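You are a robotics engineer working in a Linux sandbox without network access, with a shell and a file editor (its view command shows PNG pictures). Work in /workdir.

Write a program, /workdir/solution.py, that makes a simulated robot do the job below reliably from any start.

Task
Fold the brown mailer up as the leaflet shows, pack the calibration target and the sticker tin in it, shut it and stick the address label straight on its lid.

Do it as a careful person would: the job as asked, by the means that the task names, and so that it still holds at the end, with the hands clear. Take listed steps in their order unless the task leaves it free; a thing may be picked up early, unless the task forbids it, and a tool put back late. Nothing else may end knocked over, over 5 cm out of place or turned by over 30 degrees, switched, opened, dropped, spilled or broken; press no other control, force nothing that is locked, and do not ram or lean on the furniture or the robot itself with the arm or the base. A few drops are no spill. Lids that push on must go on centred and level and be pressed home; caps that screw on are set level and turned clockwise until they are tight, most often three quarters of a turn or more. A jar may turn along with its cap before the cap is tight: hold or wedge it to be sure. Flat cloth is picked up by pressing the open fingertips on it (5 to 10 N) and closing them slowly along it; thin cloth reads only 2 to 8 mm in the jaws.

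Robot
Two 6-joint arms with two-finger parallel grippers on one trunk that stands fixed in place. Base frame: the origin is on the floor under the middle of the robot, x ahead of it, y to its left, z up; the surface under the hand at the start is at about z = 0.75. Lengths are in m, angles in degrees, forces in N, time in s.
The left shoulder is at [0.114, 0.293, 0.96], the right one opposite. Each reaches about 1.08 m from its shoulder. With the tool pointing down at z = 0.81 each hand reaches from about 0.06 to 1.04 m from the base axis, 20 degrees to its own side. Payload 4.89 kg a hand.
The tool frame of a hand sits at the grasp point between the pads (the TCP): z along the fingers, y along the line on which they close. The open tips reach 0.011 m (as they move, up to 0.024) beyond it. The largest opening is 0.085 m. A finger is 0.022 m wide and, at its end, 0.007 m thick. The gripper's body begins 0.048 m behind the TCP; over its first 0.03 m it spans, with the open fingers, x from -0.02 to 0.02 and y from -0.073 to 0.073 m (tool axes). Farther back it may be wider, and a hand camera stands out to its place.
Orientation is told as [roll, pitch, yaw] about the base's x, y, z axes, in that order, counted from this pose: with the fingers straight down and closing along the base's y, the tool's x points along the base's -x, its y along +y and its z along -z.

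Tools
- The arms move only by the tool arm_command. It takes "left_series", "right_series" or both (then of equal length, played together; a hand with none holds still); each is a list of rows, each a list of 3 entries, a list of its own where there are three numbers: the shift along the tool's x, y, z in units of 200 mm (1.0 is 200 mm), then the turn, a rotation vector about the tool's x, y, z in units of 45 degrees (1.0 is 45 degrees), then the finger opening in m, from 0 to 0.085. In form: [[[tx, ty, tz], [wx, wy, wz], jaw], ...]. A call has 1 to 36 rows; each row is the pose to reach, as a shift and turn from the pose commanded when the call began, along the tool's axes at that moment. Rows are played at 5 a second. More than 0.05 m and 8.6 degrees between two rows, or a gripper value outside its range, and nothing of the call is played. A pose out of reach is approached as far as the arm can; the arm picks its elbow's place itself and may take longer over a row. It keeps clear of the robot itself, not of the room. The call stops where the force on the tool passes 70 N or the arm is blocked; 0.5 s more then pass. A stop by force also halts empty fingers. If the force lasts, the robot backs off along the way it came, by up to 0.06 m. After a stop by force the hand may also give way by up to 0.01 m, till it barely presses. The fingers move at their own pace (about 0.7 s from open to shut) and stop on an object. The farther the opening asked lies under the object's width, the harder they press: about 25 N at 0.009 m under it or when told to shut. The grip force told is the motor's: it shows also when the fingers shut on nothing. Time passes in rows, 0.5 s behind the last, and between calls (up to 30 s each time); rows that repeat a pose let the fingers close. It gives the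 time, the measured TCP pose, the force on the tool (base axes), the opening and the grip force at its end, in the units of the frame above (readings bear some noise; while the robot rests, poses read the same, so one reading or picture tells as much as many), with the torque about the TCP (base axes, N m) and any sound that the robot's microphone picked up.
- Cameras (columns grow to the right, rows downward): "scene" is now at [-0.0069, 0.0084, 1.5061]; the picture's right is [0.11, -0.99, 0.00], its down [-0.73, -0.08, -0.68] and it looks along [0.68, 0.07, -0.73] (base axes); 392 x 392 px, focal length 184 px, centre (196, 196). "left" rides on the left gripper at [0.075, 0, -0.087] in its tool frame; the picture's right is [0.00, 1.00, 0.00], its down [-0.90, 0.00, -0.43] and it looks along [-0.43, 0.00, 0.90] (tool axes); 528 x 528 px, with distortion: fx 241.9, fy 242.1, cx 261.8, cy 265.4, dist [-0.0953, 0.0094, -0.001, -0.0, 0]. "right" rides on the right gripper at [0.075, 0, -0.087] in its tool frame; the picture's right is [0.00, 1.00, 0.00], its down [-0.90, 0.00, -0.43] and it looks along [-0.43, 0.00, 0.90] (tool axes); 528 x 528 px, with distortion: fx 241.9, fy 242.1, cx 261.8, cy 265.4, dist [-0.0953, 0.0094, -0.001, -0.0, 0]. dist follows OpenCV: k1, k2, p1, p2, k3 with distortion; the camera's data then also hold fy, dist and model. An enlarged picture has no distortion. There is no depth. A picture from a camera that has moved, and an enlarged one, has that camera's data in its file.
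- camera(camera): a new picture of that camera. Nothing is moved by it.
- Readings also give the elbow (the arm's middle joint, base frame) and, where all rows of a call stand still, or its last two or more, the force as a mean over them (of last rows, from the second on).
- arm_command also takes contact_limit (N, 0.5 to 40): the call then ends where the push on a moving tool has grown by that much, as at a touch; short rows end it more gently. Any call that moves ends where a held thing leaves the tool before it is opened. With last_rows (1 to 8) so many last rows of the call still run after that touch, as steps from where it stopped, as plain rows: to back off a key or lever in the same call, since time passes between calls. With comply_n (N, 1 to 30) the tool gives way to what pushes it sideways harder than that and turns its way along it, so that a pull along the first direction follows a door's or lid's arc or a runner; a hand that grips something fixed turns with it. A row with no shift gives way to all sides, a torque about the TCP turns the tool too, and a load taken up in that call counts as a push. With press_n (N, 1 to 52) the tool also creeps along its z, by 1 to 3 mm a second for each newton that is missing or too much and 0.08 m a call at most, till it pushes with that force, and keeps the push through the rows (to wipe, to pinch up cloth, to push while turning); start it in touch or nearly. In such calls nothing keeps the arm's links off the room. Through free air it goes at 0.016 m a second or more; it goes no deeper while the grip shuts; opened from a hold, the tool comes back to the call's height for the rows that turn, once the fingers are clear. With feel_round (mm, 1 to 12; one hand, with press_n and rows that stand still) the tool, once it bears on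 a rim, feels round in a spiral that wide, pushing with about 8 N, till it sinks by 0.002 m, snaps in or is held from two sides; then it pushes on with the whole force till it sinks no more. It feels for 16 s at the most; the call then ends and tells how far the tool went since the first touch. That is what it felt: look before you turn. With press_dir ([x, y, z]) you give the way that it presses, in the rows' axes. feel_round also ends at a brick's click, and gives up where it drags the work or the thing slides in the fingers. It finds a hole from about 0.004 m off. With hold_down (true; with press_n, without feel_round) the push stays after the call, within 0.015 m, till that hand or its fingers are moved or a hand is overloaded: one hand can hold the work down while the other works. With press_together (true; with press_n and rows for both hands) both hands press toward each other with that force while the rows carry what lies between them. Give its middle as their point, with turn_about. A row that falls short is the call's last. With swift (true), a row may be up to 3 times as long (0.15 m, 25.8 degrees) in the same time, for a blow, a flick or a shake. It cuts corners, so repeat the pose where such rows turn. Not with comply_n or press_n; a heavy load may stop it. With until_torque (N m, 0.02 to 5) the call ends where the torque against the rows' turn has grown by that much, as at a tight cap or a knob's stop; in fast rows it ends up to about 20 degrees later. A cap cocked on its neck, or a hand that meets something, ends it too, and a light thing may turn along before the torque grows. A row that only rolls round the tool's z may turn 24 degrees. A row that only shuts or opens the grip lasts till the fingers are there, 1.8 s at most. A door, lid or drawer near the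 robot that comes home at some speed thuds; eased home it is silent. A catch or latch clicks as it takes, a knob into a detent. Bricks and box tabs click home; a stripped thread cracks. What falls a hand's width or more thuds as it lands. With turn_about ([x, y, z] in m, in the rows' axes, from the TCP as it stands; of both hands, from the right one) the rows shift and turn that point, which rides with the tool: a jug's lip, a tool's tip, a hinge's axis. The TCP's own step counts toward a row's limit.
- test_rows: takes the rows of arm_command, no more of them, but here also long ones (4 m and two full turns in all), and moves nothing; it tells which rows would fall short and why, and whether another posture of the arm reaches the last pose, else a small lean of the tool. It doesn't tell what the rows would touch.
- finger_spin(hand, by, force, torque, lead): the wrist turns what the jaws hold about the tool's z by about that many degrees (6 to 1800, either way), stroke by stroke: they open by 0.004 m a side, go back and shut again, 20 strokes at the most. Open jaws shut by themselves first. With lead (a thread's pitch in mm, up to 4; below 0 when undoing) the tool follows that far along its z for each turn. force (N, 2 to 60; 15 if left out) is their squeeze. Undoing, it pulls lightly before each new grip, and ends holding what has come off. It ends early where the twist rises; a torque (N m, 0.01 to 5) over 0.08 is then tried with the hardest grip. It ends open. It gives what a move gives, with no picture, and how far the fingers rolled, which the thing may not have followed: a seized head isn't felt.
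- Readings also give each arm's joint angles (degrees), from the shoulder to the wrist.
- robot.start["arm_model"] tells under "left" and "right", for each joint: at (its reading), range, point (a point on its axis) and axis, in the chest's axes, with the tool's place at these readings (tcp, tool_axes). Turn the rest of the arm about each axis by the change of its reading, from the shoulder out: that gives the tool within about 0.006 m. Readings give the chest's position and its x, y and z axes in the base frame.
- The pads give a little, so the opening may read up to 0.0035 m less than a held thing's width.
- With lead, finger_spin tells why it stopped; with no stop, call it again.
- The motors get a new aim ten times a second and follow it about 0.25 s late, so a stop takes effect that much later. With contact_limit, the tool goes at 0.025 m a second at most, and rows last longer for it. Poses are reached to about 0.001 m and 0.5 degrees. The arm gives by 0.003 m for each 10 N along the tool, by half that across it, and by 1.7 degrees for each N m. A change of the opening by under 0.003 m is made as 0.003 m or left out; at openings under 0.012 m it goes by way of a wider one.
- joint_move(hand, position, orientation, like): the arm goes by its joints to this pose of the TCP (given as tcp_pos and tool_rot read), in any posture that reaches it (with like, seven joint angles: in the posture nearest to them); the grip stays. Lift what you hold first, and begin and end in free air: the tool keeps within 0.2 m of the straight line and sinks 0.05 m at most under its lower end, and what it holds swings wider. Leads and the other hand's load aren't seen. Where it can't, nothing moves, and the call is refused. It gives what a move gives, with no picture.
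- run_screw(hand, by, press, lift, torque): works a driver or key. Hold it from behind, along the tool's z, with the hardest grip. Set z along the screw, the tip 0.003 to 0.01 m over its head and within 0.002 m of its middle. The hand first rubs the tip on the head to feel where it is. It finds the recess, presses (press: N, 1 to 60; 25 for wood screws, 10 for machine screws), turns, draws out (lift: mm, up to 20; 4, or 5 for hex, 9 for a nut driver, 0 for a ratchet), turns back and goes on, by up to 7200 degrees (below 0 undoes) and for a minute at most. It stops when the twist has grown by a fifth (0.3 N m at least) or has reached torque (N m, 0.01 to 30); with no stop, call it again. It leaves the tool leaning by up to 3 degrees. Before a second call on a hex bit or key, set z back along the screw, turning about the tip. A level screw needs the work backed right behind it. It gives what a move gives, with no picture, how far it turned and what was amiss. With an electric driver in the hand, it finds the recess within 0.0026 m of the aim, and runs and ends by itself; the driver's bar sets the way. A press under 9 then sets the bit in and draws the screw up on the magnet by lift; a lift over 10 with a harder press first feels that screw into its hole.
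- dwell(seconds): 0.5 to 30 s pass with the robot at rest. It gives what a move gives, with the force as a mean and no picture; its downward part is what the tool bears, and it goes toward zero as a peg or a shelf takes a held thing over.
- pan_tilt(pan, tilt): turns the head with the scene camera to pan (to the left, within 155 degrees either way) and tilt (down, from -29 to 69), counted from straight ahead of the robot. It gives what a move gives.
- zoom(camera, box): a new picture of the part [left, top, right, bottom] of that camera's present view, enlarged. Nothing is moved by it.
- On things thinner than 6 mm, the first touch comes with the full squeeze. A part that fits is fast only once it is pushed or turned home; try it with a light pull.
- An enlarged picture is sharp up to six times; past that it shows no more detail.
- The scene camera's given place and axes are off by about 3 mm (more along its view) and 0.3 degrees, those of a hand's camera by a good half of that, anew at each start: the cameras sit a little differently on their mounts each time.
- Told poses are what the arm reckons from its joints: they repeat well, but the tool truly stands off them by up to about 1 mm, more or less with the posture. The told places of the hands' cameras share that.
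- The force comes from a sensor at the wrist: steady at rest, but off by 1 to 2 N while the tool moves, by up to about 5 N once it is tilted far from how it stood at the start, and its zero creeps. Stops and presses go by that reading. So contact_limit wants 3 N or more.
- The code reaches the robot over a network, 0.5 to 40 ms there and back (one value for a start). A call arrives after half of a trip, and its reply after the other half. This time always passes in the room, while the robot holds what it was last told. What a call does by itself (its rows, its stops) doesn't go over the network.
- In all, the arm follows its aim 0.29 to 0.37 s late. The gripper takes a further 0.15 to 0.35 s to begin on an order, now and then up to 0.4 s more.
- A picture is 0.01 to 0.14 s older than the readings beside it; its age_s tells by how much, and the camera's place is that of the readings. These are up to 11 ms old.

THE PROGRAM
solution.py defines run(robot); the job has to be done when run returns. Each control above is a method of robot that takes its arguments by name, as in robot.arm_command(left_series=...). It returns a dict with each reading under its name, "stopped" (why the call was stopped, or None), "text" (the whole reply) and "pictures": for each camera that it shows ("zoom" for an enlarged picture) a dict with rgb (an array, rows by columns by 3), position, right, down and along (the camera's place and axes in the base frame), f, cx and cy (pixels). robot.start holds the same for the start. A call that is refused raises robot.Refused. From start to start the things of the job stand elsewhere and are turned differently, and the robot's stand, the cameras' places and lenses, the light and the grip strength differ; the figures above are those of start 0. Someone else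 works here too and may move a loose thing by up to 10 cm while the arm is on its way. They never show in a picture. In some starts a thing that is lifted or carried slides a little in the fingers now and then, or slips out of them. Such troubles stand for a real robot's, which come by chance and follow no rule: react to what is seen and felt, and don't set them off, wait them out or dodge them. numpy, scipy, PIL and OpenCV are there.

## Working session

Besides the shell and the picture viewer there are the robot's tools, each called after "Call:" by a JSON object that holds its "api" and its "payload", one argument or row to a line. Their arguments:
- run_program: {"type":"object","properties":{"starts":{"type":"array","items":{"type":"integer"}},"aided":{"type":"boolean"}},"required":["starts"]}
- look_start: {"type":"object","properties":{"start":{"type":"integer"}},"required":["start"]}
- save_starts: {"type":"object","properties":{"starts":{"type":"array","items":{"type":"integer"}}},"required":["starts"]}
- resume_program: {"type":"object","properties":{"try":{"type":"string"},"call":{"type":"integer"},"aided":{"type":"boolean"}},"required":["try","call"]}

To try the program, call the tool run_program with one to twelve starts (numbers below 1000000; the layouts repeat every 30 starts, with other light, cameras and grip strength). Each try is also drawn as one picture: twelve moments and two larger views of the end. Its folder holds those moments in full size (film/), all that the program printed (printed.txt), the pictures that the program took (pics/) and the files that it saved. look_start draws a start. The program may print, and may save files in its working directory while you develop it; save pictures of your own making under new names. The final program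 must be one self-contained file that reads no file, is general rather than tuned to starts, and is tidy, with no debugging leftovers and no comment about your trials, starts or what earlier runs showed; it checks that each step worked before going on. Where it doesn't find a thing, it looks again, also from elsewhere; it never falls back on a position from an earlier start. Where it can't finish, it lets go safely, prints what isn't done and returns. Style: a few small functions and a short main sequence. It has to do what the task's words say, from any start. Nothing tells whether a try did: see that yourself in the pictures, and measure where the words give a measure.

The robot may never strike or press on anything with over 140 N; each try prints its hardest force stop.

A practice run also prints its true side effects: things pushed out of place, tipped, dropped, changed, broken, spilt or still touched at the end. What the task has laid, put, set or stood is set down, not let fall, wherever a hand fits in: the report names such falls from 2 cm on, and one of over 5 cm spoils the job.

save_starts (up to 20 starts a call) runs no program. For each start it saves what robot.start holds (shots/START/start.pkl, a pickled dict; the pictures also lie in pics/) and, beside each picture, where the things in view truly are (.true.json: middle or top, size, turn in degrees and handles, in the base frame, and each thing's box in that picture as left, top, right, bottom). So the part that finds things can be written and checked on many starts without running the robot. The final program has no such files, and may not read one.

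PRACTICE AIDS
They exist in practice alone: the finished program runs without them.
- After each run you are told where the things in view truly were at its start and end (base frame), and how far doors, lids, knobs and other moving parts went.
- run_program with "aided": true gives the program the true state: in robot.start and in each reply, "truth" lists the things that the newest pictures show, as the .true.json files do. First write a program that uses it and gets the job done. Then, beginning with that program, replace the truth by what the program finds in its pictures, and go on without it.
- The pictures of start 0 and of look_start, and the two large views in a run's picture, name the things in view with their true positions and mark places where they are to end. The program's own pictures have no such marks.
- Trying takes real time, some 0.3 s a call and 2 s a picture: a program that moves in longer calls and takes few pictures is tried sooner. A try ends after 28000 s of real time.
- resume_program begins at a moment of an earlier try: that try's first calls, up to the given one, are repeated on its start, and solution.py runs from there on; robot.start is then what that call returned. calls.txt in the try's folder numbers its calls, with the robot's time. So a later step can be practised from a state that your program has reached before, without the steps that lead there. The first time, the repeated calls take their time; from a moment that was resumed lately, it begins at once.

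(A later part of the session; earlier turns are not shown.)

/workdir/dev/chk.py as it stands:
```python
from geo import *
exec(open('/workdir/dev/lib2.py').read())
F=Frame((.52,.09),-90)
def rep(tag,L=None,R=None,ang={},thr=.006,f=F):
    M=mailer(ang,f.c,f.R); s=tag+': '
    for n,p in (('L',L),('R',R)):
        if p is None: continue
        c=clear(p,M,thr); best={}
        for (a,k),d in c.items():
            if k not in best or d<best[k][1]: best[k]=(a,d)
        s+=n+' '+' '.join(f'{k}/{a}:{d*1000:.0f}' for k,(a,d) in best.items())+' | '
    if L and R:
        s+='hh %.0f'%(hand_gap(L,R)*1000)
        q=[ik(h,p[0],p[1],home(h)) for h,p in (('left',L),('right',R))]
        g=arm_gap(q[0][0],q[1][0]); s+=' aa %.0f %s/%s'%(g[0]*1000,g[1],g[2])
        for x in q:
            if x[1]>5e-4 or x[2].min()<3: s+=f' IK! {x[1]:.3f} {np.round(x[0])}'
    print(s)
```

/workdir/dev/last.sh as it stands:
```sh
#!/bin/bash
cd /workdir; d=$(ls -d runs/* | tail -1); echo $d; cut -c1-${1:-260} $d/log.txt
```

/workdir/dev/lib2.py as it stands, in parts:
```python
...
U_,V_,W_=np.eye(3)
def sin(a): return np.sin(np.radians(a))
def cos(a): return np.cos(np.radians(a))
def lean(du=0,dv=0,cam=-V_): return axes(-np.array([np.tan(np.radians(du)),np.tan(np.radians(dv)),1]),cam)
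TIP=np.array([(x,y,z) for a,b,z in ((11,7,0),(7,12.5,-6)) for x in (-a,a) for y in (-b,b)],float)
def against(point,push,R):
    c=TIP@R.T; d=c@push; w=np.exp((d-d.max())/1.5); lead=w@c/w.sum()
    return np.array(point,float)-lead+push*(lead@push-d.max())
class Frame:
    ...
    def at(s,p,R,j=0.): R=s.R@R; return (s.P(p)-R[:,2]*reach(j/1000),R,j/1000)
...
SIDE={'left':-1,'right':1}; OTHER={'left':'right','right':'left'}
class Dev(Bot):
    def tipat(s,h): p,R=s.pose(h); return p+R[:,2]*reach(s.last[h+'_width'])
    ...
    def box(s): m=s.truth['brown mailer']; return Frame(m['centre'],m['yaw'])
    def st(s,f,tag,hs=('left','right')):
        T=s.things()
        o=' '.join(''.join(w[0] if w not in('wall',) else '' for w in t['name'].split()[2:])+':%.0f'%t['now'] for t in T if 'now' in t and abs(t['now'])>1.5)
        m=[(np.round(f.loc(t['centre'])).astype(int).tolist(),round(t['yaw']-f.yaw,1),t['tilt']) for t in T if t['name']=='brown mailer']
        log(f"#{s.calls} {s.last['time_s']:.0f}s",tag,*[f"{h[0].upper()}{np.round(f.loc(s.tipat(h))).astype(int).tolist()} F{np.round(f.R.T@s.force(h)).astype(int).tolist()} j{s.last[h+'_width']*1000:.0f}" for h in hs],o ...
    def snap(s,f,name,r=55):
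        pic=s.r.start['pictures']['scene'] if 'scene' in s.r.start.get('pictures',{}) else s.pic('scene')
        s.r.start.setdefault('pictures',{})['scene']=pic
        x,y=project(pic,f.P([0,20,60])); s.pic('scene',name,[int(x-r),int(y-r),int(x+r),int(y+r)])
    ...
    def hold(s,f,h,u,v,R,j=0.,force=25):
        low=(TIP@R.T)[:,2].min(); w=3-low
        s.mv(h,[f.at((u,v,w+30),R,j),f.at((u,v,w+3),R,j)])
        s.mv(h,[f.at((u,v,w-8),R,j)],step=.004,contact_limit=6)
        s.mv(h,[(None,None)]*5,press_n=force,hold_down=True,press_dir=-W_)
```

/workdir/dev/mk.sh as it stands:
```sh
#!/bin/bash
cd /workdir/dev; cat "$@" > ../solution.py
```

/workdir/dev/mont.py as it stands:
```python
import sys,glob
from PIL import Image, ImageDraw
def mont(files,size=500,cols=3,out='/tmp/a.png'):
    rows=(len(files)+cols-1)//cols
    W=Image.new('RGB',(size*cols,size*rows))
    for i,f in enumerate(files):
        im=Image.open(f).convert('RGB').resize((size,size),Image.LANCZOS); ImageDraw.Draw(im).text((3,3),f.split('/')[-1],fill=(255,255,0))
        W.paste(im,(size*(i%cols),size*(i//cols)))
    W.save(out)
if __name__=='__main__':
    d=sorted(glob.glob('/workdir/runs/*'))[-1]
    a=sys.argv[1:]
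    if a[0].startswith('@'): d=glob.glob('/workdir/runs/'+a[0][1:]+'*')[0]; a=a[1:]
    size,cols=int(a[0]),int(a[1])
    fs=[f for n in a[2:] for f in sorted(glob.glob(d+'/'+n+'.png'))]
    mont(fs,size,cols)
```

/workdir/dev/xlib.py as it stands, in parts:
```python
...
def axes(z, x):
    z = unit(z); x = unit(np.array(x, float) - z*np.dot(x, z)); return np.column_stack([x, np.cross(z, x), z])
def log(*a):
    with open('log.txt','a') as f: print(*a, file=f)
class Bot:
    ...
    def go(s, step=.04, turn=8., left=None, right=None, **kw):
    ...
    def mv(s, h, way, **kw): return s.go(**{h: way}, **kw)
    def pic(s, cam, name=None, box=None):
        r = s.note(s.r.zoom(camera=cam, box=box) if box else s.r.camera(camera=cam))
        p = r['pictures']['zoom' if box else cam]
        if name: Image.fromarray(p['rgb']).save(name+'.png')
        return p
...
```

View /tmp/a.png

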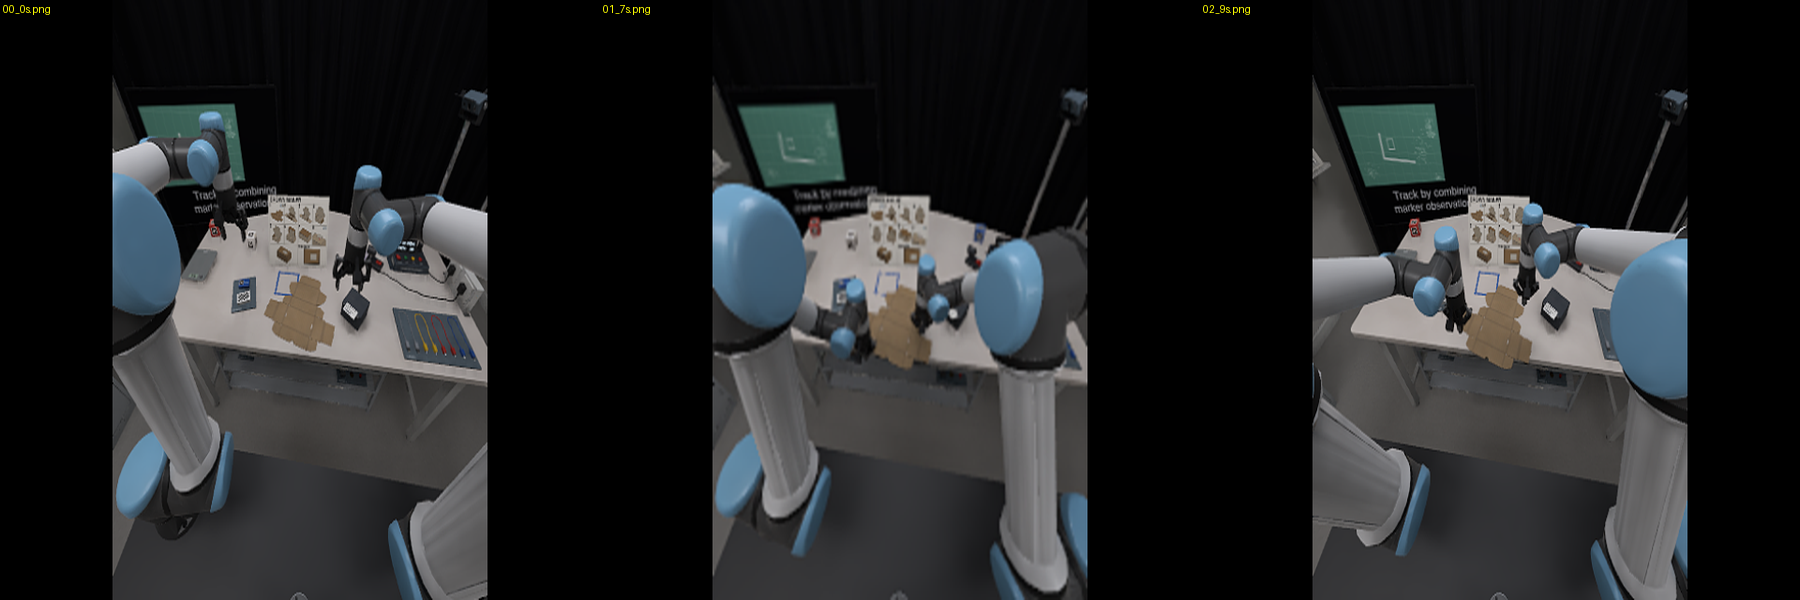

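```bash
cd /workdir/dev; cat > m1.py <<'E'
def run(robot):
    b=Dev(robot); f=b.box(); goal=Frame((.52,.09),-90); d=1
    R=lean(); spot=lambda h,g,w:(SIDE[h]*(138.5+g),SIDE[h]*d*(63.7+g),w)
    both=lambda fn:{h:fn(h) for h in SIDE}
    b.go(**both(lambda h:[f.at(spot(h,8,120),R),f.at(spot(h,8,6),R)]))
    b.go(**both(lambda h:[f.at(spot(h,8,.7),R),f.at(spot(h,1.5,.7),R)]),step=.004); b.st(f,'caged')
    b.pic('right','c0',[190,210,340,360])
    n=8
    for k in range(1,n+1):
        g=Frame(f.c+(goal.c-f.c)*k/n,f.yaw+(goal.yaw-f.yaw)*k/n)
        b.go(**both(lambda h:[g.at(spot(h,1.5,.7),R)])); b.st(g,k); log([round(b.tipat(h)[2],4) for h in SIDE])
        if k%2==0: b.pic('right','c%d'%k,[190,210,340,360])
E
./mk.sh xlib.py lib2.py s1.py m1.py
```

```text
(no output)
```

Call:
{"api": "run_program", "payload": {
  "starts": [4],
  "aided": true
}}

```text
start 4: the program ran to its end; ended at 12 s after 15 calls; force stops 0; side effects: pk mailer left front ear is still touched; pk mailer right back ear is still touched; pk mailer right side is still touched; picture: runs/015_start4/film.png
truly, at the start (base frame, m): brown mailer middle [0.635, 0.08, 0.751], turned -104.0 degrees; calibration target middle [0.701, 0.436, 0.766], turned -68.0 degrees; brown mailer inside top [0.639, 0.079, 0.753], turned -104.0 degrees; sticker tin middle [0.783, 0.462, 0.766], turned -80.0 degrees; address label middle [0.649, -0.209, 0.825], turned -128.0 degrees; brown mailer right inner wall middle [0.591, -0.096, 0.751], turned to -0.0 degrees (shut 90.0, open 0.0); brown mailer right wall top middle [0.599, -0.066, 0.751], turned to -0.0 degrees (shut 90.0, open 0.0); brown mailer right outer wall middle [0.606, -0.034, 0.751], turned to -0.0 degrees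 (shut 90.0, open 0.0); label feeder middle [0.697, -0.247, 0.787], turned -128.0 degrees; brown mailer right front ear middle [0.532, -0.005, 0.751], turned to -0.0 degrees (shut 90.0, open 0.0); brown mailer right back ear middle [0.686, -0.044, 0.751], turned to 0.0 degrees (shut 90.0, open 0.0); kitting board middle [0.738, 0.448, 0.754], turned -73.0 degrees; brown mailer left inner wall middle [0.679, 0.256, 0.751], turned to -0.0 degrees (shut 90.0, open 0.0); brown mailer right lid wing middle [0.766, -0.054, 0.751], turned to 0.0 degrees (shut 90.0, open 0.0); brown mailer front wall middle [0.557, 0.099, 0.751], turned to 0.0 degrees (shut 90.0, open 0.0); brown mailer left wall top middle [0.671, 0.225, 0.751], turned to -0.0 degrees (shut 90.0, open 0.0)
truly, at the end (base frame, m): brown mailer middle [0.546, 0.095, 0.752], turned -98.0 degrees; calibration target middle [0.701, 0.436, 0.766], turned -68.0 degrees; brown mailer inside top [0.55, 0.094, 0.754], turned -98.0 degrees; sticker tin middle [0.783, 0.462, 0.766], turned -80.0 degrees; address label middle [0.649, -0.209, 0.825], turned -128.0 degrees; brown mailer left front ear middle [0.484, 0.213, 0.751], turned to 0.2 degrees (shut 90.0, open 0.0); brown mailer right back ear middle [0.609, -0.023, 0.752], turned to 0.3 degrees (shut 90.0, open 0.0); brown mailer right wall top middle [0.524, -0.053, 0.752], turned to 0.5 degrees (shut 90.0, open 0.0); brown mailer right outer wall middle [0.529, -0.021, 0.751], turned to 0.3 degrees (shut 90.0, open 0.0); brown mailer right inner wall middle [0.52, -0.084, 0.752], turned to 0.0 degrees (shut 90.0, open 0.0); brown mailer right lid wing middle [0.69, -0.025, 0.752], turned to 0.4 degrees (shut 90.0, open 0.0); brown mailer left outer wall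 middle [0.564, 0.211, 0.753], turned to -0.3 degrees (shut 90.0, open 0.0); brown mailer left wall top middle [0.568, 0.243, 0.753], turned to 0.0 degrees (shut 90.0, open 0.0); brown mailer front wall middle [0.467, 0.107, 0.75], turned to -3.5 degrees (shut 90.0, open 0.0); brown mailer left inner wall middle [0.573, 0.274, 0.753], turned to 0.0 degrees (shut 90.0, open 0.0); brown mailer back wall middle [0.626, 0.083, 0.752], turned to 0.0 degrees (shut 90.0, open 0.0)
truly, parts that move: brown mailer right inner wall turns from 90 (shut) to 0 (open) degrees: -0 at the start, -0 to -0 on the way, 0 at the end; brown mailer right wall top turns from 90 (shut) to 0 (open) degrees: -0 at the start, -0 to 0.5 on the way, 0.5 at the end; brown mailer right outer wall turns from 90 (shut) to 0 (open) degrees: -0 at the start, -0 to 0.3 on the way, 0.3 at the end; brown mailer right front ear turns from 90 (shut) to 0 (open) degrees: -0 at the start, -0 to -0 on the way, -0 at the end; brown mailer right back ear turns from 90 (shut) to 0 (open) degrees: 0 at the start, 0 to 0.3 on the way, 0.3 at the end; brown mailer left inner wall turns from 90 (shut) to 0 (open) degrees: -0 at the start, -0 to -0 on the way, 0 at the end; brown mailer right lid wing turns from 90 (shut) to 0 (open) degrees: 0 at the start, 0 to 0.4 on the way, 0.4 at the end; brown mailer front wall turns from 90 (shut) to 0 (open) degrees: 0 at the start, -3.5 to 0 on the way, -3.5 at the end
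```

```bash
cd /workdir; dev/last.sh; python dev/mont.py 360 5 'c?'
```

```text
runs/015_start4
#2 4s caged L[-140, -66, 1] F[-1, 0, 0] j0 R[140, 65, 1] F[0, 0, 0] j0  [([0, 0, 1], 0.0, 0)]
#4 6s 1 L[-140, -65, 2] F[-1, 1, 3] j0 R[140, 65, 1] F[0, 0, 0] j0  [([-1, 6, 2], -1.8, 0)]
[np.float64(0.7524), np.float64(0.7506)]
#5 6s 2 L[-140, -64, 3] F[-1, 2, 5] j0 R[140, 65, 1] F[0, 0, 0] j0  [([-2, 9, 2], -3.5, 0)]
[np.float64(0.7526), np.float64(0.7513)]
#7 8s 3 L[-140, -65, 2] F[0, 2, 5] j0 R[140, 65, 1] F[0, 0, 0] j0  [([-3, 13, 2], -4.2, 0)]
[np.float64(0.7525), np.float64(0.7513)]
#8 8s 4 L[-141, -65, 3] F[0, 2, 5] j0 R[140, 65, 1] F[0, 1, 1] j0  [([-5, 15, 2], -6.0, 0)]
[np.float64(0.7528), np.float64(0.7512)]
#10 10s 5 L[-140, -65, 3] F[0, 3, 5] j0 R[140, 65, 2] F[1, 1, 2] j0  [([-4, 18, 2], -6.8, 0)]
[np.float64(0.7528), np.float64(0.7524)]
#11 10s 6 L[-140, -65, 3] F[-1, 3, 5] j0 R[140, 65, 3] F[1, 3, 6] j0  [([-5, 21, 2], -7.5, 0)]
[np.float64(0.7527), np.float64(0.753)]
#13 12s 7 L[-140, -65, 3] F[0, 2, 5] j0 R[140, 66, 3] F[0, 2, 6] j0  [([-5, 23, 2], -8.2, 0)]
[np.float64(0.7527), np.float64(0.753)]
#14 12s 8 L[-140, -65, 1] F[0, 2, 2] j0 R[140, 66, 3] F[2, 2, 6] j0 f:-4 [([-5, 26, 2], -8.0, 0)]
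[np.float64(0.7514), np.float64(0.7531)]
```

View /tmp/a.png

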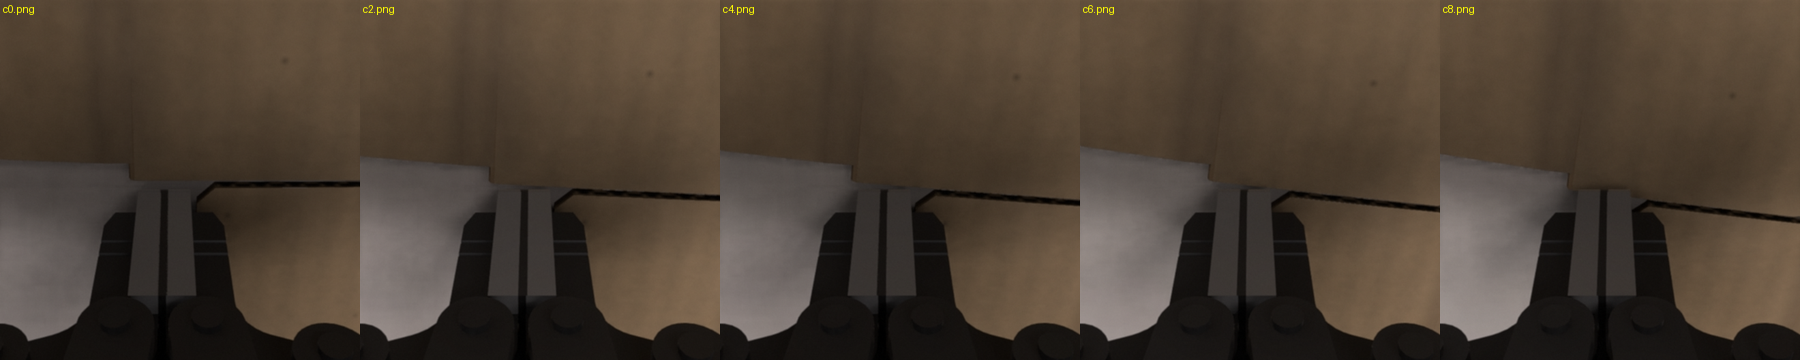

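```bash
cd /workdir/dev; cat > m1.py <<'E'
def run(robot):
    b=Dev(robot); d=1
    both=lambda fn:{h:fn(h) for h in SIDE}
    for name,Rf,du,dv,w,j in (('xside',lambda h:lean(0,0,SIDE[h]*U_),11,7,.7,0),('pressed',lambda h:lean(),7,11,-1.2,0),('inner',lambda h:lean(SIDE[h]*4,0),-42.4,11,3.9,85)):
        f=b.box(); log(name)
        spot=lambda h,g,w:(SIDE[h]*(131.5+du+g),SIDE[h]*d*(52.7+dv+g),w)
        b.go(**both(lambda h:[f.at(spot(h,8,40),Rf(h),j),f.at(spot(h,8,8),Rf(h),j)]))
        b.go(**both(lambda h:[f.at(spot(h,8,w),Rf(h),j),f.at(spot(h,1.5,w),Rf(h),j)]),step=.004); b.st(f,'caged')
        for y in (-3,-6,-3,0,3,6):
            g=Frame(f.c,f.yaw+y)
            b.go(**both(lambda h:[g.at(spot(h,1.5,w),Rf(h),j)])); b.st(g,y); log('   ',[float(round(b.tipat(h)[2],4)) for h in SIDE])
        b.go(**both(lambda h:[g.at(spot(h,5,40),Rf(h),j)])); b.pic('scene')
E
./mk.sh xlib.py lib2.py s1.py m1.py
```

```text
(no output)
```

Call:
{"api": "run_program", "payload": {
  "starts": [4],
  "aided": true
}}

```text
start 4: the program ran to its end; ended at 33 s after 30 calls; force stops 0; side effects: none; picture: runs/016_start4/film.png
truly, at the start (base frame, m): brown mailer middle [0.635, 0.08, 0.751], turned -104.0 degrees; calibration target middle [0.701, 0.436, 0.766], turned -68.0 degrees; brown mailer inside top [0.639, 0.079, 0.753], turned -104.0 degrees; sticker tin middle [0.783, 0.462, 0.766], turned -80.0 degrees; address label middle [0.649, -0.209, 0.825], turned -128.0 degrees; brown mailer right inner wall middle [0.591, -0.096, 0.751], turned to -0.0 degrees (shut 90.0, open 0.0); brown mailer right wall top middle [0.599, -0.066, 0.751], turned to -0.0 degrees (shut 90.0, open 0.0); brown mailer right outer wall middle [0.606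, -0.034, 0.751], turned to -0.0 degrees (shut 90.0, open 0.0); label feeder middle [0.697, -0.247, 0.787], turned -128.0 degrees; brown mailer right front ear middle [0.532, -0.005, 0.751], turned to -0.0 degrees (shut 90.0, open 0.0); brown mailer right back ear middle [0.686, -0.044, 0.751], turned to 0.0 degrees (shut 90.0, open 0.0); kitting board middle [0.738, 0.448, 0.754], turned -73.0 degrees; brown mailer left inner wall middle [0.679, 0.256, 0.751], turned to -0.0 degrees (shut 90.0, open 0.0); brown mailer right lid wing middle [0.766, -0.054, 0.751], turned to 0.0 degrees (shut 90.0, open 0.0); brown mailer front wall middle [0.557, 0.099, 0.751], turned to 0.0 degrees (shut 90.0, open 0.0); brown mailer left wall top middle [0.671, 0.225, 0.751], turned to -0.0 degrees (shut 90.0, open 0.0)
truly, at the end (base frame, m): brown mailer middle [0.632, 0.081, 0.752], turned -90.0 degrees; calibration target middle [0.701, 0.436, 0.766], turned -68.0 degrees; brown mailer inside top [0.636, 0.081, 0.753], turned -90.0 degrees; sticker tin middle [0.783, 0.462, 0.766], turned -80.0 degrees; address label middle [0.649, -0.209, 0.825], turned -128.0 degrees; brown mailer right back ear middle [0.712, -0.026, 0.752], turned to -0.0 degrees (shut 90.0, open 0.0); brown mailer left front ear middle [0.552, 0.187, 0.751], turned to -0.0 degrees (shut 90.0, open 0.0); brown mailer left outer wall middle [0.631, 0.198, 0.752], turned to 0.0 degrees (shut 90.0, open 0.0); brown mailer right outer wall middle [0.633, -0.037, 0.752], turned to 0.0 degrees (shut 90.0, open 0.0); brown mailer right lid wing middle [0.792, -0.016, 0.752], turned to 0.0 degrees (shut 90.0, open 0.0); brown mailer left wall top middle [0.631, 0.231, 0.752], turned to 0.5 degrees (shut 90.0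, open 0.0); brown mailer right wall top middle [0.633, -0.069, 0.752], turned to 0.2 degrees (shut 90.0, open 0.0); brown mailer back wall middle [0.712, 0.081, 0.752], turned to -0.0 degrees (shut 90.0, open 0.0); brown mailer front wall middle [0.552, 0.08, 0.752], turned to 0.0 degrees (shut 90.0, open 0.0); brown mailer left inner wall middle [0.63, 0.262, 0.752], turned to -0.0 degrees (shut 90.0, open 0.0); brown mailer right inner wall middle [0.633, -0.101, 0.752], turned to -0.0 degrees (shut 90.0, open 0.0)
truly, parts that move: brown mailer right inner wall turns from 90 (shut) to 0 (open) degrees: -0 at the start, -0 to -0 on the way, -0 at the end; brown mailer right wall top turns from 90 (shut) to 0 (open) degrees: -0 at the start, -0 to 0.2 on the way, 0.2 at the end; brown mailer right outer wall turns from 90 (shut) to 0 (open) degrees: -0 at the start, -0 to -0 on the way, 0 at the end; brown mailer right front ear turns from 90 (shut) to 0 (open) degrees: -0 at the start, -0 to -0 on the way, 0 at the end; brown mailer right back ear turns from 90 (shut) to 0 (open) degrees: 0 at the start, 0 to 0.2 on the way, -0 at the end; brown mailer left inner wall turns from 90 (shut) to 0 (open) degrees: -0 at the start, -0 to -0 on the way, -0 at the end; brown mailer right lid wing turns from 90 (shut) to 0 (open) degrees: 0 at the start, 0 to 0 on the way, 0 at the end; brown mailer front wall turns from 90 (shut) to 0 (open) degrees: 0 at the start, 0 to 0.1 on the way, 0 at the end
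```

```bash
cd /workdir; dev/last.sh | paste -sd' ' | sed 's/ #/\n#/g'
```

```text
runs/016_start4 xside
#2 5s caged L[-144, -61, 1] F[-1, 0, 0] j0 R[144, 61, 1] F[0, 0, 0] j0  [([0, 0, 1], 0.0, 0)]
#3 6s -3 L[-144, -61, 2] F[0, 0, 2] j0 R[144, 61, 1] F[0, 0, 0] j0  [([0, -1, 2], 1.0, 0)]     [0.7521, 0.751]
#4 7s -6 L[-144, -62, 2] F[0, -1, 3] j0 R[144, 61, 1] F[0, 0, 1] j0  [([0, -1, 2], 2.0, 0)]     [0.7523, 0.7515]
#5 8s -3 L[-144, -61, 2] F[-1, 2, 3] j0 R[144, 61, 1] F[0, -1, 0] j0  [([1, -3, 2], 0.0, 0)]     [0.7522, 0.7507]
#6 9s 0 L[-144, -61, 1] F[-1, 0, 0] j0 R[144, 61, 1] F[0, 0, 0] j0  [([0, -3, 2], -1.0, 0)]     [0.7512, 0.751]
#7 10s 3 L[-144, -62, 1] F[0, 1, 0] j0 R[144, 61, 1] F[0, -1, 0] j0  [([0, -3, 2], -1.0, 0)]     [0.7509, 0.7509]
#8 11s 6 L[-144, -62, 1] F[-1, 0, 0] j0 R[144, 61, 1] F[1, 0, 0] j0  [([0, -3, 2], -1.0, 0)]     [0.7508, 0.751] pressed
#12 17s caged L[-140, -66, 0] F[-2, -1, 3] j0 R[140, 66, 0] F[2, 1, 3] j0  [([0, 0, 2], 0.0, 0)]
#13 18s -3 L[-140, -66, 0] F[0, -2, 4] j0 R[140, 66, 0] F[-1, 2, 3] j0  [([-1, 1, 2], 1.0, 0)]     [0.7498, 0.7502]
#14 19s -6 L[-139, -67, 0] F[0, -2, 4] j0 R[140, 66, 0] F[-1, 1, 2] j0  [([-2, 0, 2], 1.0, 0)]     [0.7498, 0.7501]
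#15 19s -3 L[-140, -65, 0] F[0, 2, 2] j0 R[140, 65, 0] F[1, -2, 4] j0  [([0, 0, 2], -1.0, 0)]     [0.7499, 0.7501]
#16 20s 0 L[-140, -66, -1] F[-1, 2, 2] j0 R[140, 65, 0] F[1, -2, 4] j0  [([0, 0, 1], -2.0, 0)]     [0.7495, 0.7502]
#17 21s 3 L[-140, -65, 0] F[-2, 2, 3] j0 R[140, 65, 0] F[2, -2, 4] j0  [([0, 1, 2], -1.0, 0)]     [0.75, 0.7502]
#18 22s 6 L[-141, -65, 0] F[-2, 2, 3] j0 R[140, 65, 0] F[2, -2, 3] j0  [([0, 1, 1], -2.0, 0)]     [0.7498, 0.7501] inner
#22 26s caged L[-91, -66, 4] F[-1, 1, -1] j85 R[91, 66, 4] F[0, 0, 0] j85  [([-1, 0, 2], 0.0, 0)]
#23 27s -3 L[-90, -66, 4] F[0, 1, 0] j85 R[90, 65, 5] F[0, 0, 0] j85  [([-1, 0, 2], 1.0, 0)]     [0.7541, 0.7545]
#24 28s -6 L[-91, -65, 4] F[0, 0, 0] j85 R[90, 65, 4] F[0, 0, 0] j85  [([-2, 1, 1], 1.0, 0)]     [0.7541, 0.7538]
#25 29s -3 L[-91, -66, 4] F[0, 0, 0] j85 R[90, 65, 4] F[0, 0, 0] j85  [([0, -1, 2], -1.0, 0)]     [0.7543, 0.7544]
#26 30s 0 L[-91, -65, 5] F[0, 1, 1] j85 R[90, 65, 4] F[0, 0, 0] j85  [([0, 0, 2], -1.0, 0)]     [0.7549, 0.7541]
#27 31s 3 L[-91, -65, 5] F[-1, 2, 2] j85 R[91, 66, 5] F[0, -1, 1] j85  [([0, -1, 2], -2.0, 0)]     [0.7553, 0.7548]
#28 32s 6 L[-91, -65, 6] F[-1, 2, 4] j85 R[91, 66, 4] F[0, 0, 1] j85  [([-1, -1, 2], -2.0, 0)]     [0.7555, 0.7544]
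```

```bash
cd /workdir/dev; cat > s1.py <<'E'
def cage(b,f,goal,d=1):
    R=lean(); spot=lambda h,g,w:(SIDE[h]*(138.5+g),SIDE[h]*d*(63.7+g),w)
    both=lambda fn:{h:fn(h) for h in SIDE}
    b.go(**both(lambda h:[f.at(spot(h,8,120),R),f.at(spot(h,8,6),R)]))
    b.go(**both(lambda h:[f.at(spot(h,8,-2),R),f.at(spot(h,1,-2),R)]),step=.004); b.st(f,'caged')
    n=int(max(np.linalg.norm(goal.c-f.c)/.012,abs(goal.yaw-f.yaw)/3))+1
    fs=[Frame(f.c+(goal.c-f.c)*k/n,f.yaw+(goal.yaw-f.yaw)*k/n) for k in range(1,n+1)]
    b.go(**both(lambda h:[g.at(spot(h,1,-2),R) for g in fs+fs[-1:]*2])); b.st(goal,'moved')
    b.go(**both(lambda h:[goal.at(spot(h,5,3),R),goal.at(spot(h,6,150),R)]))
def wall_point(hinge,out,th,r):
    d=out*cos(th)+W_*sin(th); n=-out*sin(th)+W_*cos(th)
    return np.array(hinge,float)+d*r-1.5*n,n
def push(f,R,hinge,out,th,r): return f.at(against(*wall_point(hinge,out,th,r),R),R)
def front_wall(b,f):
    Rw=lean(0,-50); at=lambda th,r=43:push(f,Rw,(25,-51.5,1.5),-V_,th,r)
    Rh=lean(0,25)
    b.go(left=[f.at((0,28,90),Rh,85)],right=[f.at((25,-140,60),Rw),f.at((25,-130,-30),Rw)])
    b.hold(f,'left',0,28,Rh,85); b.st(f,'hold')
    b.mv('right',[at(t) for t in [*range(-30,141,6),143,147,150,153,153]]); b.st(f,'bent')
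    b.mv('right',[at(t) for t in (135,120,100,80,65)]+[f.at((45,-85,90),Rw)]); b.st(f,'front done')
def wall_grip(f,beta,phi,r=32,j=0,ln=20):
    crease=np.array([45,51.5-103*cos(beta),1.5+103*sin(beta)]); a=beta+phi
    d=-V_*cos(a)+W_*sin(a)
    return f.at(crease+d*r,axes(-d*cos(ln)-U_*sin(ln),U_),j)
HOLD_BACK=lean(-25,25,cam=-U_)
def back_crease(b,f):
    Rh=HOLD_BACK
    b.go(left=[f.at((0,35,40),lean(0,25),85),f.at((-45,96,60),Rh)],right=[wall_grip(f,0,80,85,40)])
    b.mv('right',[wall_grip(f,0,80,32,40),wall_grip(f,0,80),wall_grip(f,0,80)],step=.02); b.st(f,'pinch')
    b.hold(f,'left',-45,96,Rh); b.st(f,'hold')
    arc=lambda bs:[wall_grip(f,be,80-40*min(1,be/60)) for be in bs]
    b.mv('right',arc(range(5,86,5))); b.st(f,'flip')
    b.mv('right',arc(range(80,44,-5)))
    b.mv('left',[f.at((-60,110,40),Rh),f.at((-220,150,130),Rh)]); b.st(f,'let go')
    b.mv('right',arc(range(40,-1,-5))); b.st(f,'down')
    b.mv('right',[wall_grip(f,0,80,32,40),wall_grip(f,0,80,85,40)]); b.st(f,'crease done')
PUSH_BACK=lean(0,15,cam=-U_)
def back_push(f,th,r): return push(f,PUSH_BACK,(0,51.5,1.5),V_,th,r)
HOLD_FLAP=lean(15,0,cam=U_)
def back_wall(b,f):
    at=lambda th,r:back_push(f,th,r)
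    b.go(left=[f.at((-200,230,170),PUSH_BACK),f.at((0,240,150),PUSH_BACK),at(33,195)],right=[f.at((150,-20,100),HOLD_FLAP,70)])
    b.hold(f,'right',165,5,HOLD_FLAP,70); b.st(f,'hold')
    b.mv('left',[at(t,190) for t in range(36,123,6)]); b.st(f,'up')
    b.mv('left',[at(125,150),at(127,110),at(129,75),at(132,48)],step=.02); b.st(f,'in')
    b.mv('left',[at(t,48) for t in (138,143,147,150,152,152)]); b.st(f,'bent'); b.snap(f,'back')
    b.mv('left',[at(140,48),at(126,60),at(122,120),at(115,190)]+[at(t,190) for t in range(105,60,-10)]+[at(62,240),f.at((-230,140,230),PUSH_BACK)]); b.st(f,'back done')
def ear_pose(f,s,e,al,w=15,rho=33):
    """s side, e=-1 front, +1 back"""
    k=np.clip((al-40)/70,0,1); R=lean(s*45*(1-k) if e>0 else s*20*(1-k),-15*k if e>0 else 0)
    d=s*U_*cos(al)-e*V_*sin(al); n=-s*U_*sin(al)-e*V_*cos(al)
    p=against(np.array([85*s,(51.5+w*.18)*e,w])+d*rho-1.5*n,n,R); p[2]=w-(TIP@R.T)[:,2].min()-4
    return f.at(p,R)
def base_hold(h): s=SIDE[h]; return (s*25,-10,lean(s*25,0,cam=s*U_))
def ears(b,f,h):
    s=SIDE[h]
    for e in (1,-1):
        at=lambda al,w=15:ear_pose(f,s,e,al,w)
        if e>0: b.mv(h,[f.at((s*190,85,90),lean(s*45,0)),f.at((s*160,85,25),lean(s*45,0)),at(-28)])
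        else: b.mv(h,[at(-28,80),at(-28)])
        for seg in (range(-20,61,10),range(70,121,10),(130,140,150,158,158)):
            b.mv(h,[at(a) for a in seg]); b.st(f,f'ear {seg[-1]}',[h])
        b.mv(h,[at(140),at(120),at(120,80)]); b.st(f,'ear done',[h])
E
cat > /tmp/c.py <<'E'
import sys; sys.path.insert(0,'/workdir/dev')
from chk import *
exec(open('/workdir/dev/s1.py').read())
Rw=lean(0,-50)
for th in (90,141): rep(f'front{th}',F.at((0,28,8),lean(0,25),85),push(F,Rw,(25,-51.5,1.5),-V_,th,43),{'front':th})
H=F.at((165,5,6),HOLD_FLAP,70)
for th,r in ((33,195),(44,190),(90,190),(120,190),(125,150),(127,110),(132,48),(141,48)):
    rep(f'back{th},{r}',back_push(F,th,r),H,{'front':78,'back':max(th,44)},thr=.012)
u,v,R=base_hold('right'); H=F.at((u,v,8),R)
for e in (1,-1):
  for al in (-28,0,30,60,90,120,150):
    rep(f'ear{e} {al}',ear_pose(F,-1,e,al),H,{'front':80,'back':80,'earBL':max(al,0) if e>0 else 85,'earFL':max(al,0) if e<0 else 0},thr=.008)
E
python /tmp/c.py
```

```text
front90: L base/pad+:0 | R front/pad+:0 | hh 79 aa 147 w3/w3
front141: L base/pad+:0 | R front/pad+:0 | hh 36 aa 100 w3/w3
back33,195: L tuck/coupler-:8 | R outR/pad-:9 topR/pad-:6 inR/pad-:0 | hh 216 aa 248 w3/w3
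back44,190: L tuck/pad-:-4 | R outR/pad-:9 topR/pad-:6 inR/pad-:0 | hh 204 aa 232 w3/w3
back90,190: L tuck/tongue-:0 | R outR/pad-:9 topR/pad-:6 inR/pad-:0 | hh 143 aa 168 w3/w2
back120,190: L tuck/tongue-:1 | R outR/pad-:9 topR/pad-:6 inR/pad-:0 wingR/box:12 | hh 133 aa 147 w3/w3
back125,150: L lid/pad-:0 tuck/tongue-:2 | R outR/pad-:9 topR/pad-:6 inR/pad-:0 | hh 112 aa 136 w3/w3
back127,110: L lid/pad-:0 | R outR/pad-:9 topR/pad-:6 inR/pad-:0 | hh 97 aa 128 w3/w3
back132,48: L back/pad-:1 lid/tongue-:4 | R outR/pad-:9 topR/pad-:6 inR/pad-:0 | hh 87 aa 122 w3/w3
back141,48: L back/pad-:0 lid/tongue-:4 | R outR/pad-:9 topR/pad-:6 inR/pad-:0 | hh 84 aa 120 w3/w3
ear1 -28: L earBL/link+:3 wingL/coupler-:-5 | R base/pad-:0 front/coupler+:5 lid/coupler-:5 wingR/coupler-:6 | hh 135 aa 200 w3/w3
ear1 0: L earBL/pad-:-4 wingL/coupler-:4 | R base/pad-:0 front/coupler+:5 lid/coupler-:5 wingR/coupler-:6 | hh 141 aa 209 w3/w3
ear1 30: L earBL/pad-:0 | R base/pad-:0 front/coupler+:5 lid/coupler-:5 wingR/coupler-:6 | hh 136 aa 207 w3/w3
ear1 60: L earBL/tongue-:0 | R base/pad-:0 front/coupler+:5 lid/coupler-:5 wingR/coupler-:6 | hh 120 aa 172 w3/w3
ear1 90: L earBL/tongue-:0 | R base/pad-:0 front/coupler+:5 lid/coupler-:5 wingR/coupler-:6 | hh 73 aa 119 w3/w3
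ear1 120: L earBL/tongue-:0 | R base/pad-:0 front/coupler+:5 lid/coupler-:5 wingR/coupler-:6 | hh 44 aa 76 w3/w3
ear1 150: L earBL/pad-:0 | R base/pad-:0 front/coupler+:5 lid/coupler-:5 wingR/coupler-:6 | hh 33 aa 60 w3/w3
ear-1 -28: L earFL/link-:-1 | R base/pad-:0 front/coupler+:5 lid/coupler-:5 wingR/coupler-:6 | hh 101 aa 150 w3/w3
ear-1 0: L earFL/pad-:-5 | R base/pad-:0 front/coupler+:5 lid/coupler-:5 wingR/coupler-:6 | hh 109 aa 160 w3/w3
ear-1 30: L earFL/pad-:0 | R base/pad-:0 front/coupler+:5 lid/coupler-:5 wingR/coupler-:6 | hh 109 aa 161 w3/w3
ear-1 60: L earFL/tongue-:-0 | R base/pad-:0 front/coupler+:5 lid/coupler-:5 wingR/coupler-:6 | hh 90 aa 138 w3/w3
ear-1 90: L earFL/heel-:-3 | R base/pad-:0 front/coupler+:5 lid/coupler-:5 wingR/coupler-:6 | hh 64 aa 105 w3/w3
ear-1 120: L earFL/knuckle-:-3 | R base/pad-:0 front/coupler+:5 lid/coupler-:5 wingR/coupler-:6 | hh 45 aa 76 w3/w3
ear-1 150: L earFL/link-:-2 | R base/pad-:0 front/coupler+:5 lid/coupler-:5 wingR/coupler-:6 | hh 35 aa 61 w3/w3
```

```bash
cd /workdir/dev; python - <<'E'
s=open('s1.py').read()
a=s.index('def back_wall')
s=s[:a]+'''def back_wall(b,f):
    at=lambda th,r:back_push(f,th,r)
    b.go(left=[f.at((-190,225,120),PUSH_BACK),f.at((0,225,120),PUSH_BACK)],right=[f.at((150,-20,100),HOLD_FLAP,70)])
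    b.hold(f,'right',165,5,HOLD_FLAP,70,35); b.st(f,'hold')
    b.mv('left',[at(t,190) for t in range(42,123,6)]); b.st(f,'up')
    b.mv('left',[at(125,150),at(127,110),at(128,75),at(130,46)],step=.02); b.st(f,'in')
    b.mv('left',[at(t,46) for t in (136,141,145,148,150,150)]); b.st(f,'bent'); b.snap(f,'back')
    b.mv('left',[at(138,46),at(126,60),at(122,120),at(115,190)]+[at(t,190) for t in range(105,60,-10)]+[f.at((-190,170,165),PUSH_BACK)]); b.st(f,'back done')
def ear_pose(f,s,e,al,w=19,rho=34):
    """s side, e=-1 front, +1 back"""
    k=np.clip((al-40)/70,0,1); R=lean(s*(48 if e>0 else 25)*(1-k),-15*k if e>0 else 0)
    d=s*U_*cos(al)-e*V_*sin(al); n=-s*U_*sin(al)-e*V_*cos(al)
    p=against(np.array([85*s,55*e,w])+d*(rho+4*(1-k))-1.5*n,n,R); p[2]=w
    return f.at(p,R)
def ears(b,f,h):
    s=SIDE[h]
    for e in (1,-1):
        at=lambda al,w=19:ear_pose(f,s,e,al,w)
        if e>0: b.mv(h,[f.at((s*190,85,90),lean(s*48,0)),f.at((s*160,85,25),lean(s*48,0)),at(-16)])
        else: b.mv(h,[at(-25,85),at(-25)])
        for seg in (range(-10,61,10),range(70,121,10),(130,140,150,158,158)):
            b.mv(h,[at(a) for a in seg]); b.st(f,f'ear {seg[-1]}',[h])
        b.mv(h,[at(140),at(120),at(120,85)]); b.st(f,'ear done',[h])
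def straddle(b,f,h):
    s=SIDE[h]; R=lean(0,-8)
    b.mv(h,[f.at((s*92,0,100),R,85)]); b.hold(f,h,s*92,0,R,85,40); b.st(f,'straddle')
'''
open('s1.py','w').write(s)
E
cat > m1.py <<'E'
def run(robot):
    b=Dev(robot); f=b.box(); goal=Frame((.52,.09),-90)
    cage(b,f,goal); b.pic('right','edge'); b.pic('scene'); f=b.box(); b.st(goal,'free')
    front_wall(b,f); back_crease(b,f); back_wall(b,f); ears(b,f,'left'); b.snap(f,'ears')
E
cat > /tmp/c.py <<'E'
import sys; sys.path.insert(0,'/workdir/dev')
from chk import *
exec(open('/workdir/dev/s1.py').read())
H=F.at((92,0,5),lean(0,-8),85)
for e in (1,-1):
  for al in (-16 if e>0 else -25,0,30,60,90,120,150):
    rep(f'ear{e} {al}',ear_pose(F,-1,e,al),H,{'front':80,'back':80,'earBR':85,'earFR':85,'earBL':max(al,0) if e>0 else 85,'earFL':max(al,0) if e<0 else 0},thr=.008)
E
python /tmp/c.py; ./mk.sh xlib.py lib2.py s1.py m1.py
```

```text
ear1 -16: L earBL/pad-:7 wingL/coupler-:6 | R base/pad+:1 outR/pad-:0 topR/pad-:4 earFR/palm:6 | hh 145 aa 230 w3/w3
ear1 0: L earBL/pad-:-2 | R base/pad+:1 outR/pad-:0 topR/pad-:4 earFR/palm:6 | hh 148 aa 234 w3/w3
ear1 30: L earBL/pad-:-0 | R base/pad+:1 outR/pad-:0 topR/pad-:4 earFR/palm:6 | hh 143 aa 230 w3/w3
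ear1 60: L earBL/pad-:1 | R base/pad+:1 outR/pad-:0 topR/pad-:4 earFR/palm:6 | hh 126 aa 192 w3/w3
ear1 90: L earBL/tongue-:0 | R base/pad+:1 outR/pad-:0 topR/pad-:4 earFR/palm:6 | hh 73 aa 135 w3/w3
ear1 120: L earBL/tongue-:1 | R base/pad+:1 outR/pad-:0 topR/pad-:4 earFR/palm:6 | hh 32 aa 88 w3/w2
ear1 150: L earBL/pad-:0 | R base/pad+:1 outR/pad-:0 topR/pad-:4 earFR/palm:6 | hh 16 aa 72 w3/w2
ear-1 -25: L earFL/link-:8 | R base/pad+:1 outR/pad-:0 topR/pad-:4 earFR/palm:6 | hh 118 aa 178 w3/w3
ear-1 0: L earFL/pad-:-4 | R base/pad+:1 outR/pad-:0 topR/pad-:4 earFR/palm:6 | hh 126 aa 188 w3/w3
ear-1 30: L earFL/pad-:1 | R base/pad+:1 outR/pad-:0 topR/pad-:4 earFR/palm:6 | hh 125 aa 187 w3/w3
ear-1 60: L earFL/tongue-:0 | R base/pad+:1 outR/pad-:0 topR/pad-:4 earFR/palm:6 | hh 99 aa 160 w3/w3
ear-1 90: L earFL/tongue-:0 | R base/pad+:1 outR/pad-:0 topR/pad-:4 earFR/palm:6 | hh 63 aa 122 w3/w3
ear-1 120: L earFL/tongue-:0 | R base/pad+:1 outR/pad-:0 topR/pad-:4 earFR/palm:6 | hh 33 aa 89 w3/w2
ear-1 150: L earFL/pad-:-0 | R base/pad+:1 outR/pad-:0 topR/pad-:4 earFR/palm:6 | hh 18 aa 73 w3/w2
```

Call:
{"api": "run_program", "payload": {
  "starts": [4],
  "aided": true
}}

```text
start 4: the program ran to its end; ended at 88 s after 43 calls; force stops 0; side effects: pk mailer right inner is still touched; picture: runs/017_start4/film.png
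truly, at the start (base frame, m): brown mailer middle [0.635, 0.08, 0.751], turned -104.0 degrees; calibration target middle [0.701, 0.436, 0.766], turned -68.0 degrees; brown mailer inside top [0.639, 0.079, 0.753], turned -104.0 degrees; sticker tin middle [0.783, 0.462, 0.766], turned -80.0 degrees; address label middle [0.649, -0.209, 0.825], turned -128.0 degrees; brown mailer right inner wall middle [0.591, -0.096, 0.751], turned to -0.0 degrees (shut 90.0, open 0.0); brown mailer right wall top middle [0.599, -0.066, 0.751], turned to -0.0 degrees (shut 90.0, open 0.0); brown mailer right outer wall middle [0.606, -0.034, 0.751], turned to -0.0 degrees (shut 90.0, open 0.0); label feeder middle [0.697, -0.247, 0.787], turned -128.0 degrees; brown mailer right front ear middle [0.532, -0.005, 0.751], turned to -0.0 degrees (shut 90.0, open 0.0); brown mailer right back ear middle [0.686, -0.044, 0.751], turned to 0.0 degrees (shut 90.0, open 0.0); kitting board middle [0.738, 0.448, 0.754], turned -73.0 degrees; brown mailer left inner wall middle [0.679, 0.256, 0.751], turned to -0.0 degrees (shut 90.0, open 0.0); brown mailer right lid wing middle [0.766, -0.054, 0.751], turned to 0.0 degrees (shut 90.0, open 0.0); brown mailer front wall middle [0.557, 0.099, 0.751], turned to 0.0 degrees (shut 90.0, open 0.0); brown mailer left wall top middle [0.671, 0.225, 0.751], turned to -0.0 degrees (shut 90.0, open 0.0)
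truly, at the end (base frame, m): brown mailer middle [0.535, 0.09, 0.752], turned -90.0 degrees; calibration target middle [0.701, 0.436, 0.766], turned -68.0 degrees; brown mailer inside top [0.539, 0.091, 0.753], turned -90.0 degrees; sticker tin middle [0.783, 0.462, 0.766], turned -80.0 degrees; brown mailer right inner wall middle [0.535, -0.091, 0.751], turned to 0.9 degrees (shut 90.0, open 0.0); brown mailer right wall top middle [0.535, -0.059, 0.751], turned to -0.8 degrees (shut 90.0, open 0.0); brown mailer right outer wall middle [0.535, -0.027, 0.752], turned to -0.1 degrees (shut 90.0, open 0.0); brown mailer right front ear middle [0.456, -0.017, 0.757], turned to -0.0 degrees (shut 90.0, open 0.0); brown mailer right back ear middle [0.614, -0.017, 0.754], turned to 0.2 degrees (shut 90.0, open 0.0); brown mailer left outer wall middle [0.534, 0.208, 0.752], turned to 0.7 degrees (shut 90.0, open 0.0); brown mailer left front ear middle [0.456, 0.198, 0.757], turned to -0.3 degrees (shut 90.0, open 0.0); brown mailer left wall top middle [0.534, 0.24, 0.752], turned to -0.0 degrees (shut 90.0, open 0.0); brown mailer front wall middle [0.455, 0.09, 0.757], turned to 11.4 degrees (shut 90.0, open 0.0); brown mailer left inner wall middle [0.534, 0.272, 0.753], turned to -0.0 degrees (shut 90.0, open 0.0); brown mailer left back ear middle [0.613, 0.198, 0.754], turned to 0.7 degrees (shut 90.0, open 0.0); brown mailer back wall middle [0.615, 0.091, 0.754], turned to 4.5 degrees (shut 90.0, open 0.0)
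truly, parts that move: brown mailer right inner wall turns from 90 (shut) to 0 (open) degrees: -0 at the start, -0 to 0.9 on the way, 0.9 at the end; brown mailer right wall top turns from 90 (shut) to 0 (open) degrees: -0 at the start, -0.8 to -0 on the way, -0.8 at the end; brown mailer right outer wall turns from 90 (shut) to 0 (open) degrees: -0 at the start, -0.1 to 0.2 on the way, -0.1 at the end; brown mailer right front ear turns from 90 (shut) to 0 (open) degrees: -0 at the start, -0 to -0 on the way, -0 at the end; brown mailer right back ear turns from 90 (shut) to 0 (open) degrees: 0 at the start, 0 to 0.2 on the way, 0.2 at the end; brown mailer left inner wall turns from 90 (shut) to 0 (open) degrees: -0 at the start, -0 to -0 on the way, -0 at the end; brown mailer right lid wing turns from 90 (shut) to 0 (open) degrees: 0 at the start, 0 to 0.1 on the way, 0.1 at the end; brown mailer front wall turns from 90 (shut) to 0 (open) degrees: 0 at the start, -0.3 to 11.4 on the way, 11.4 at the end
```

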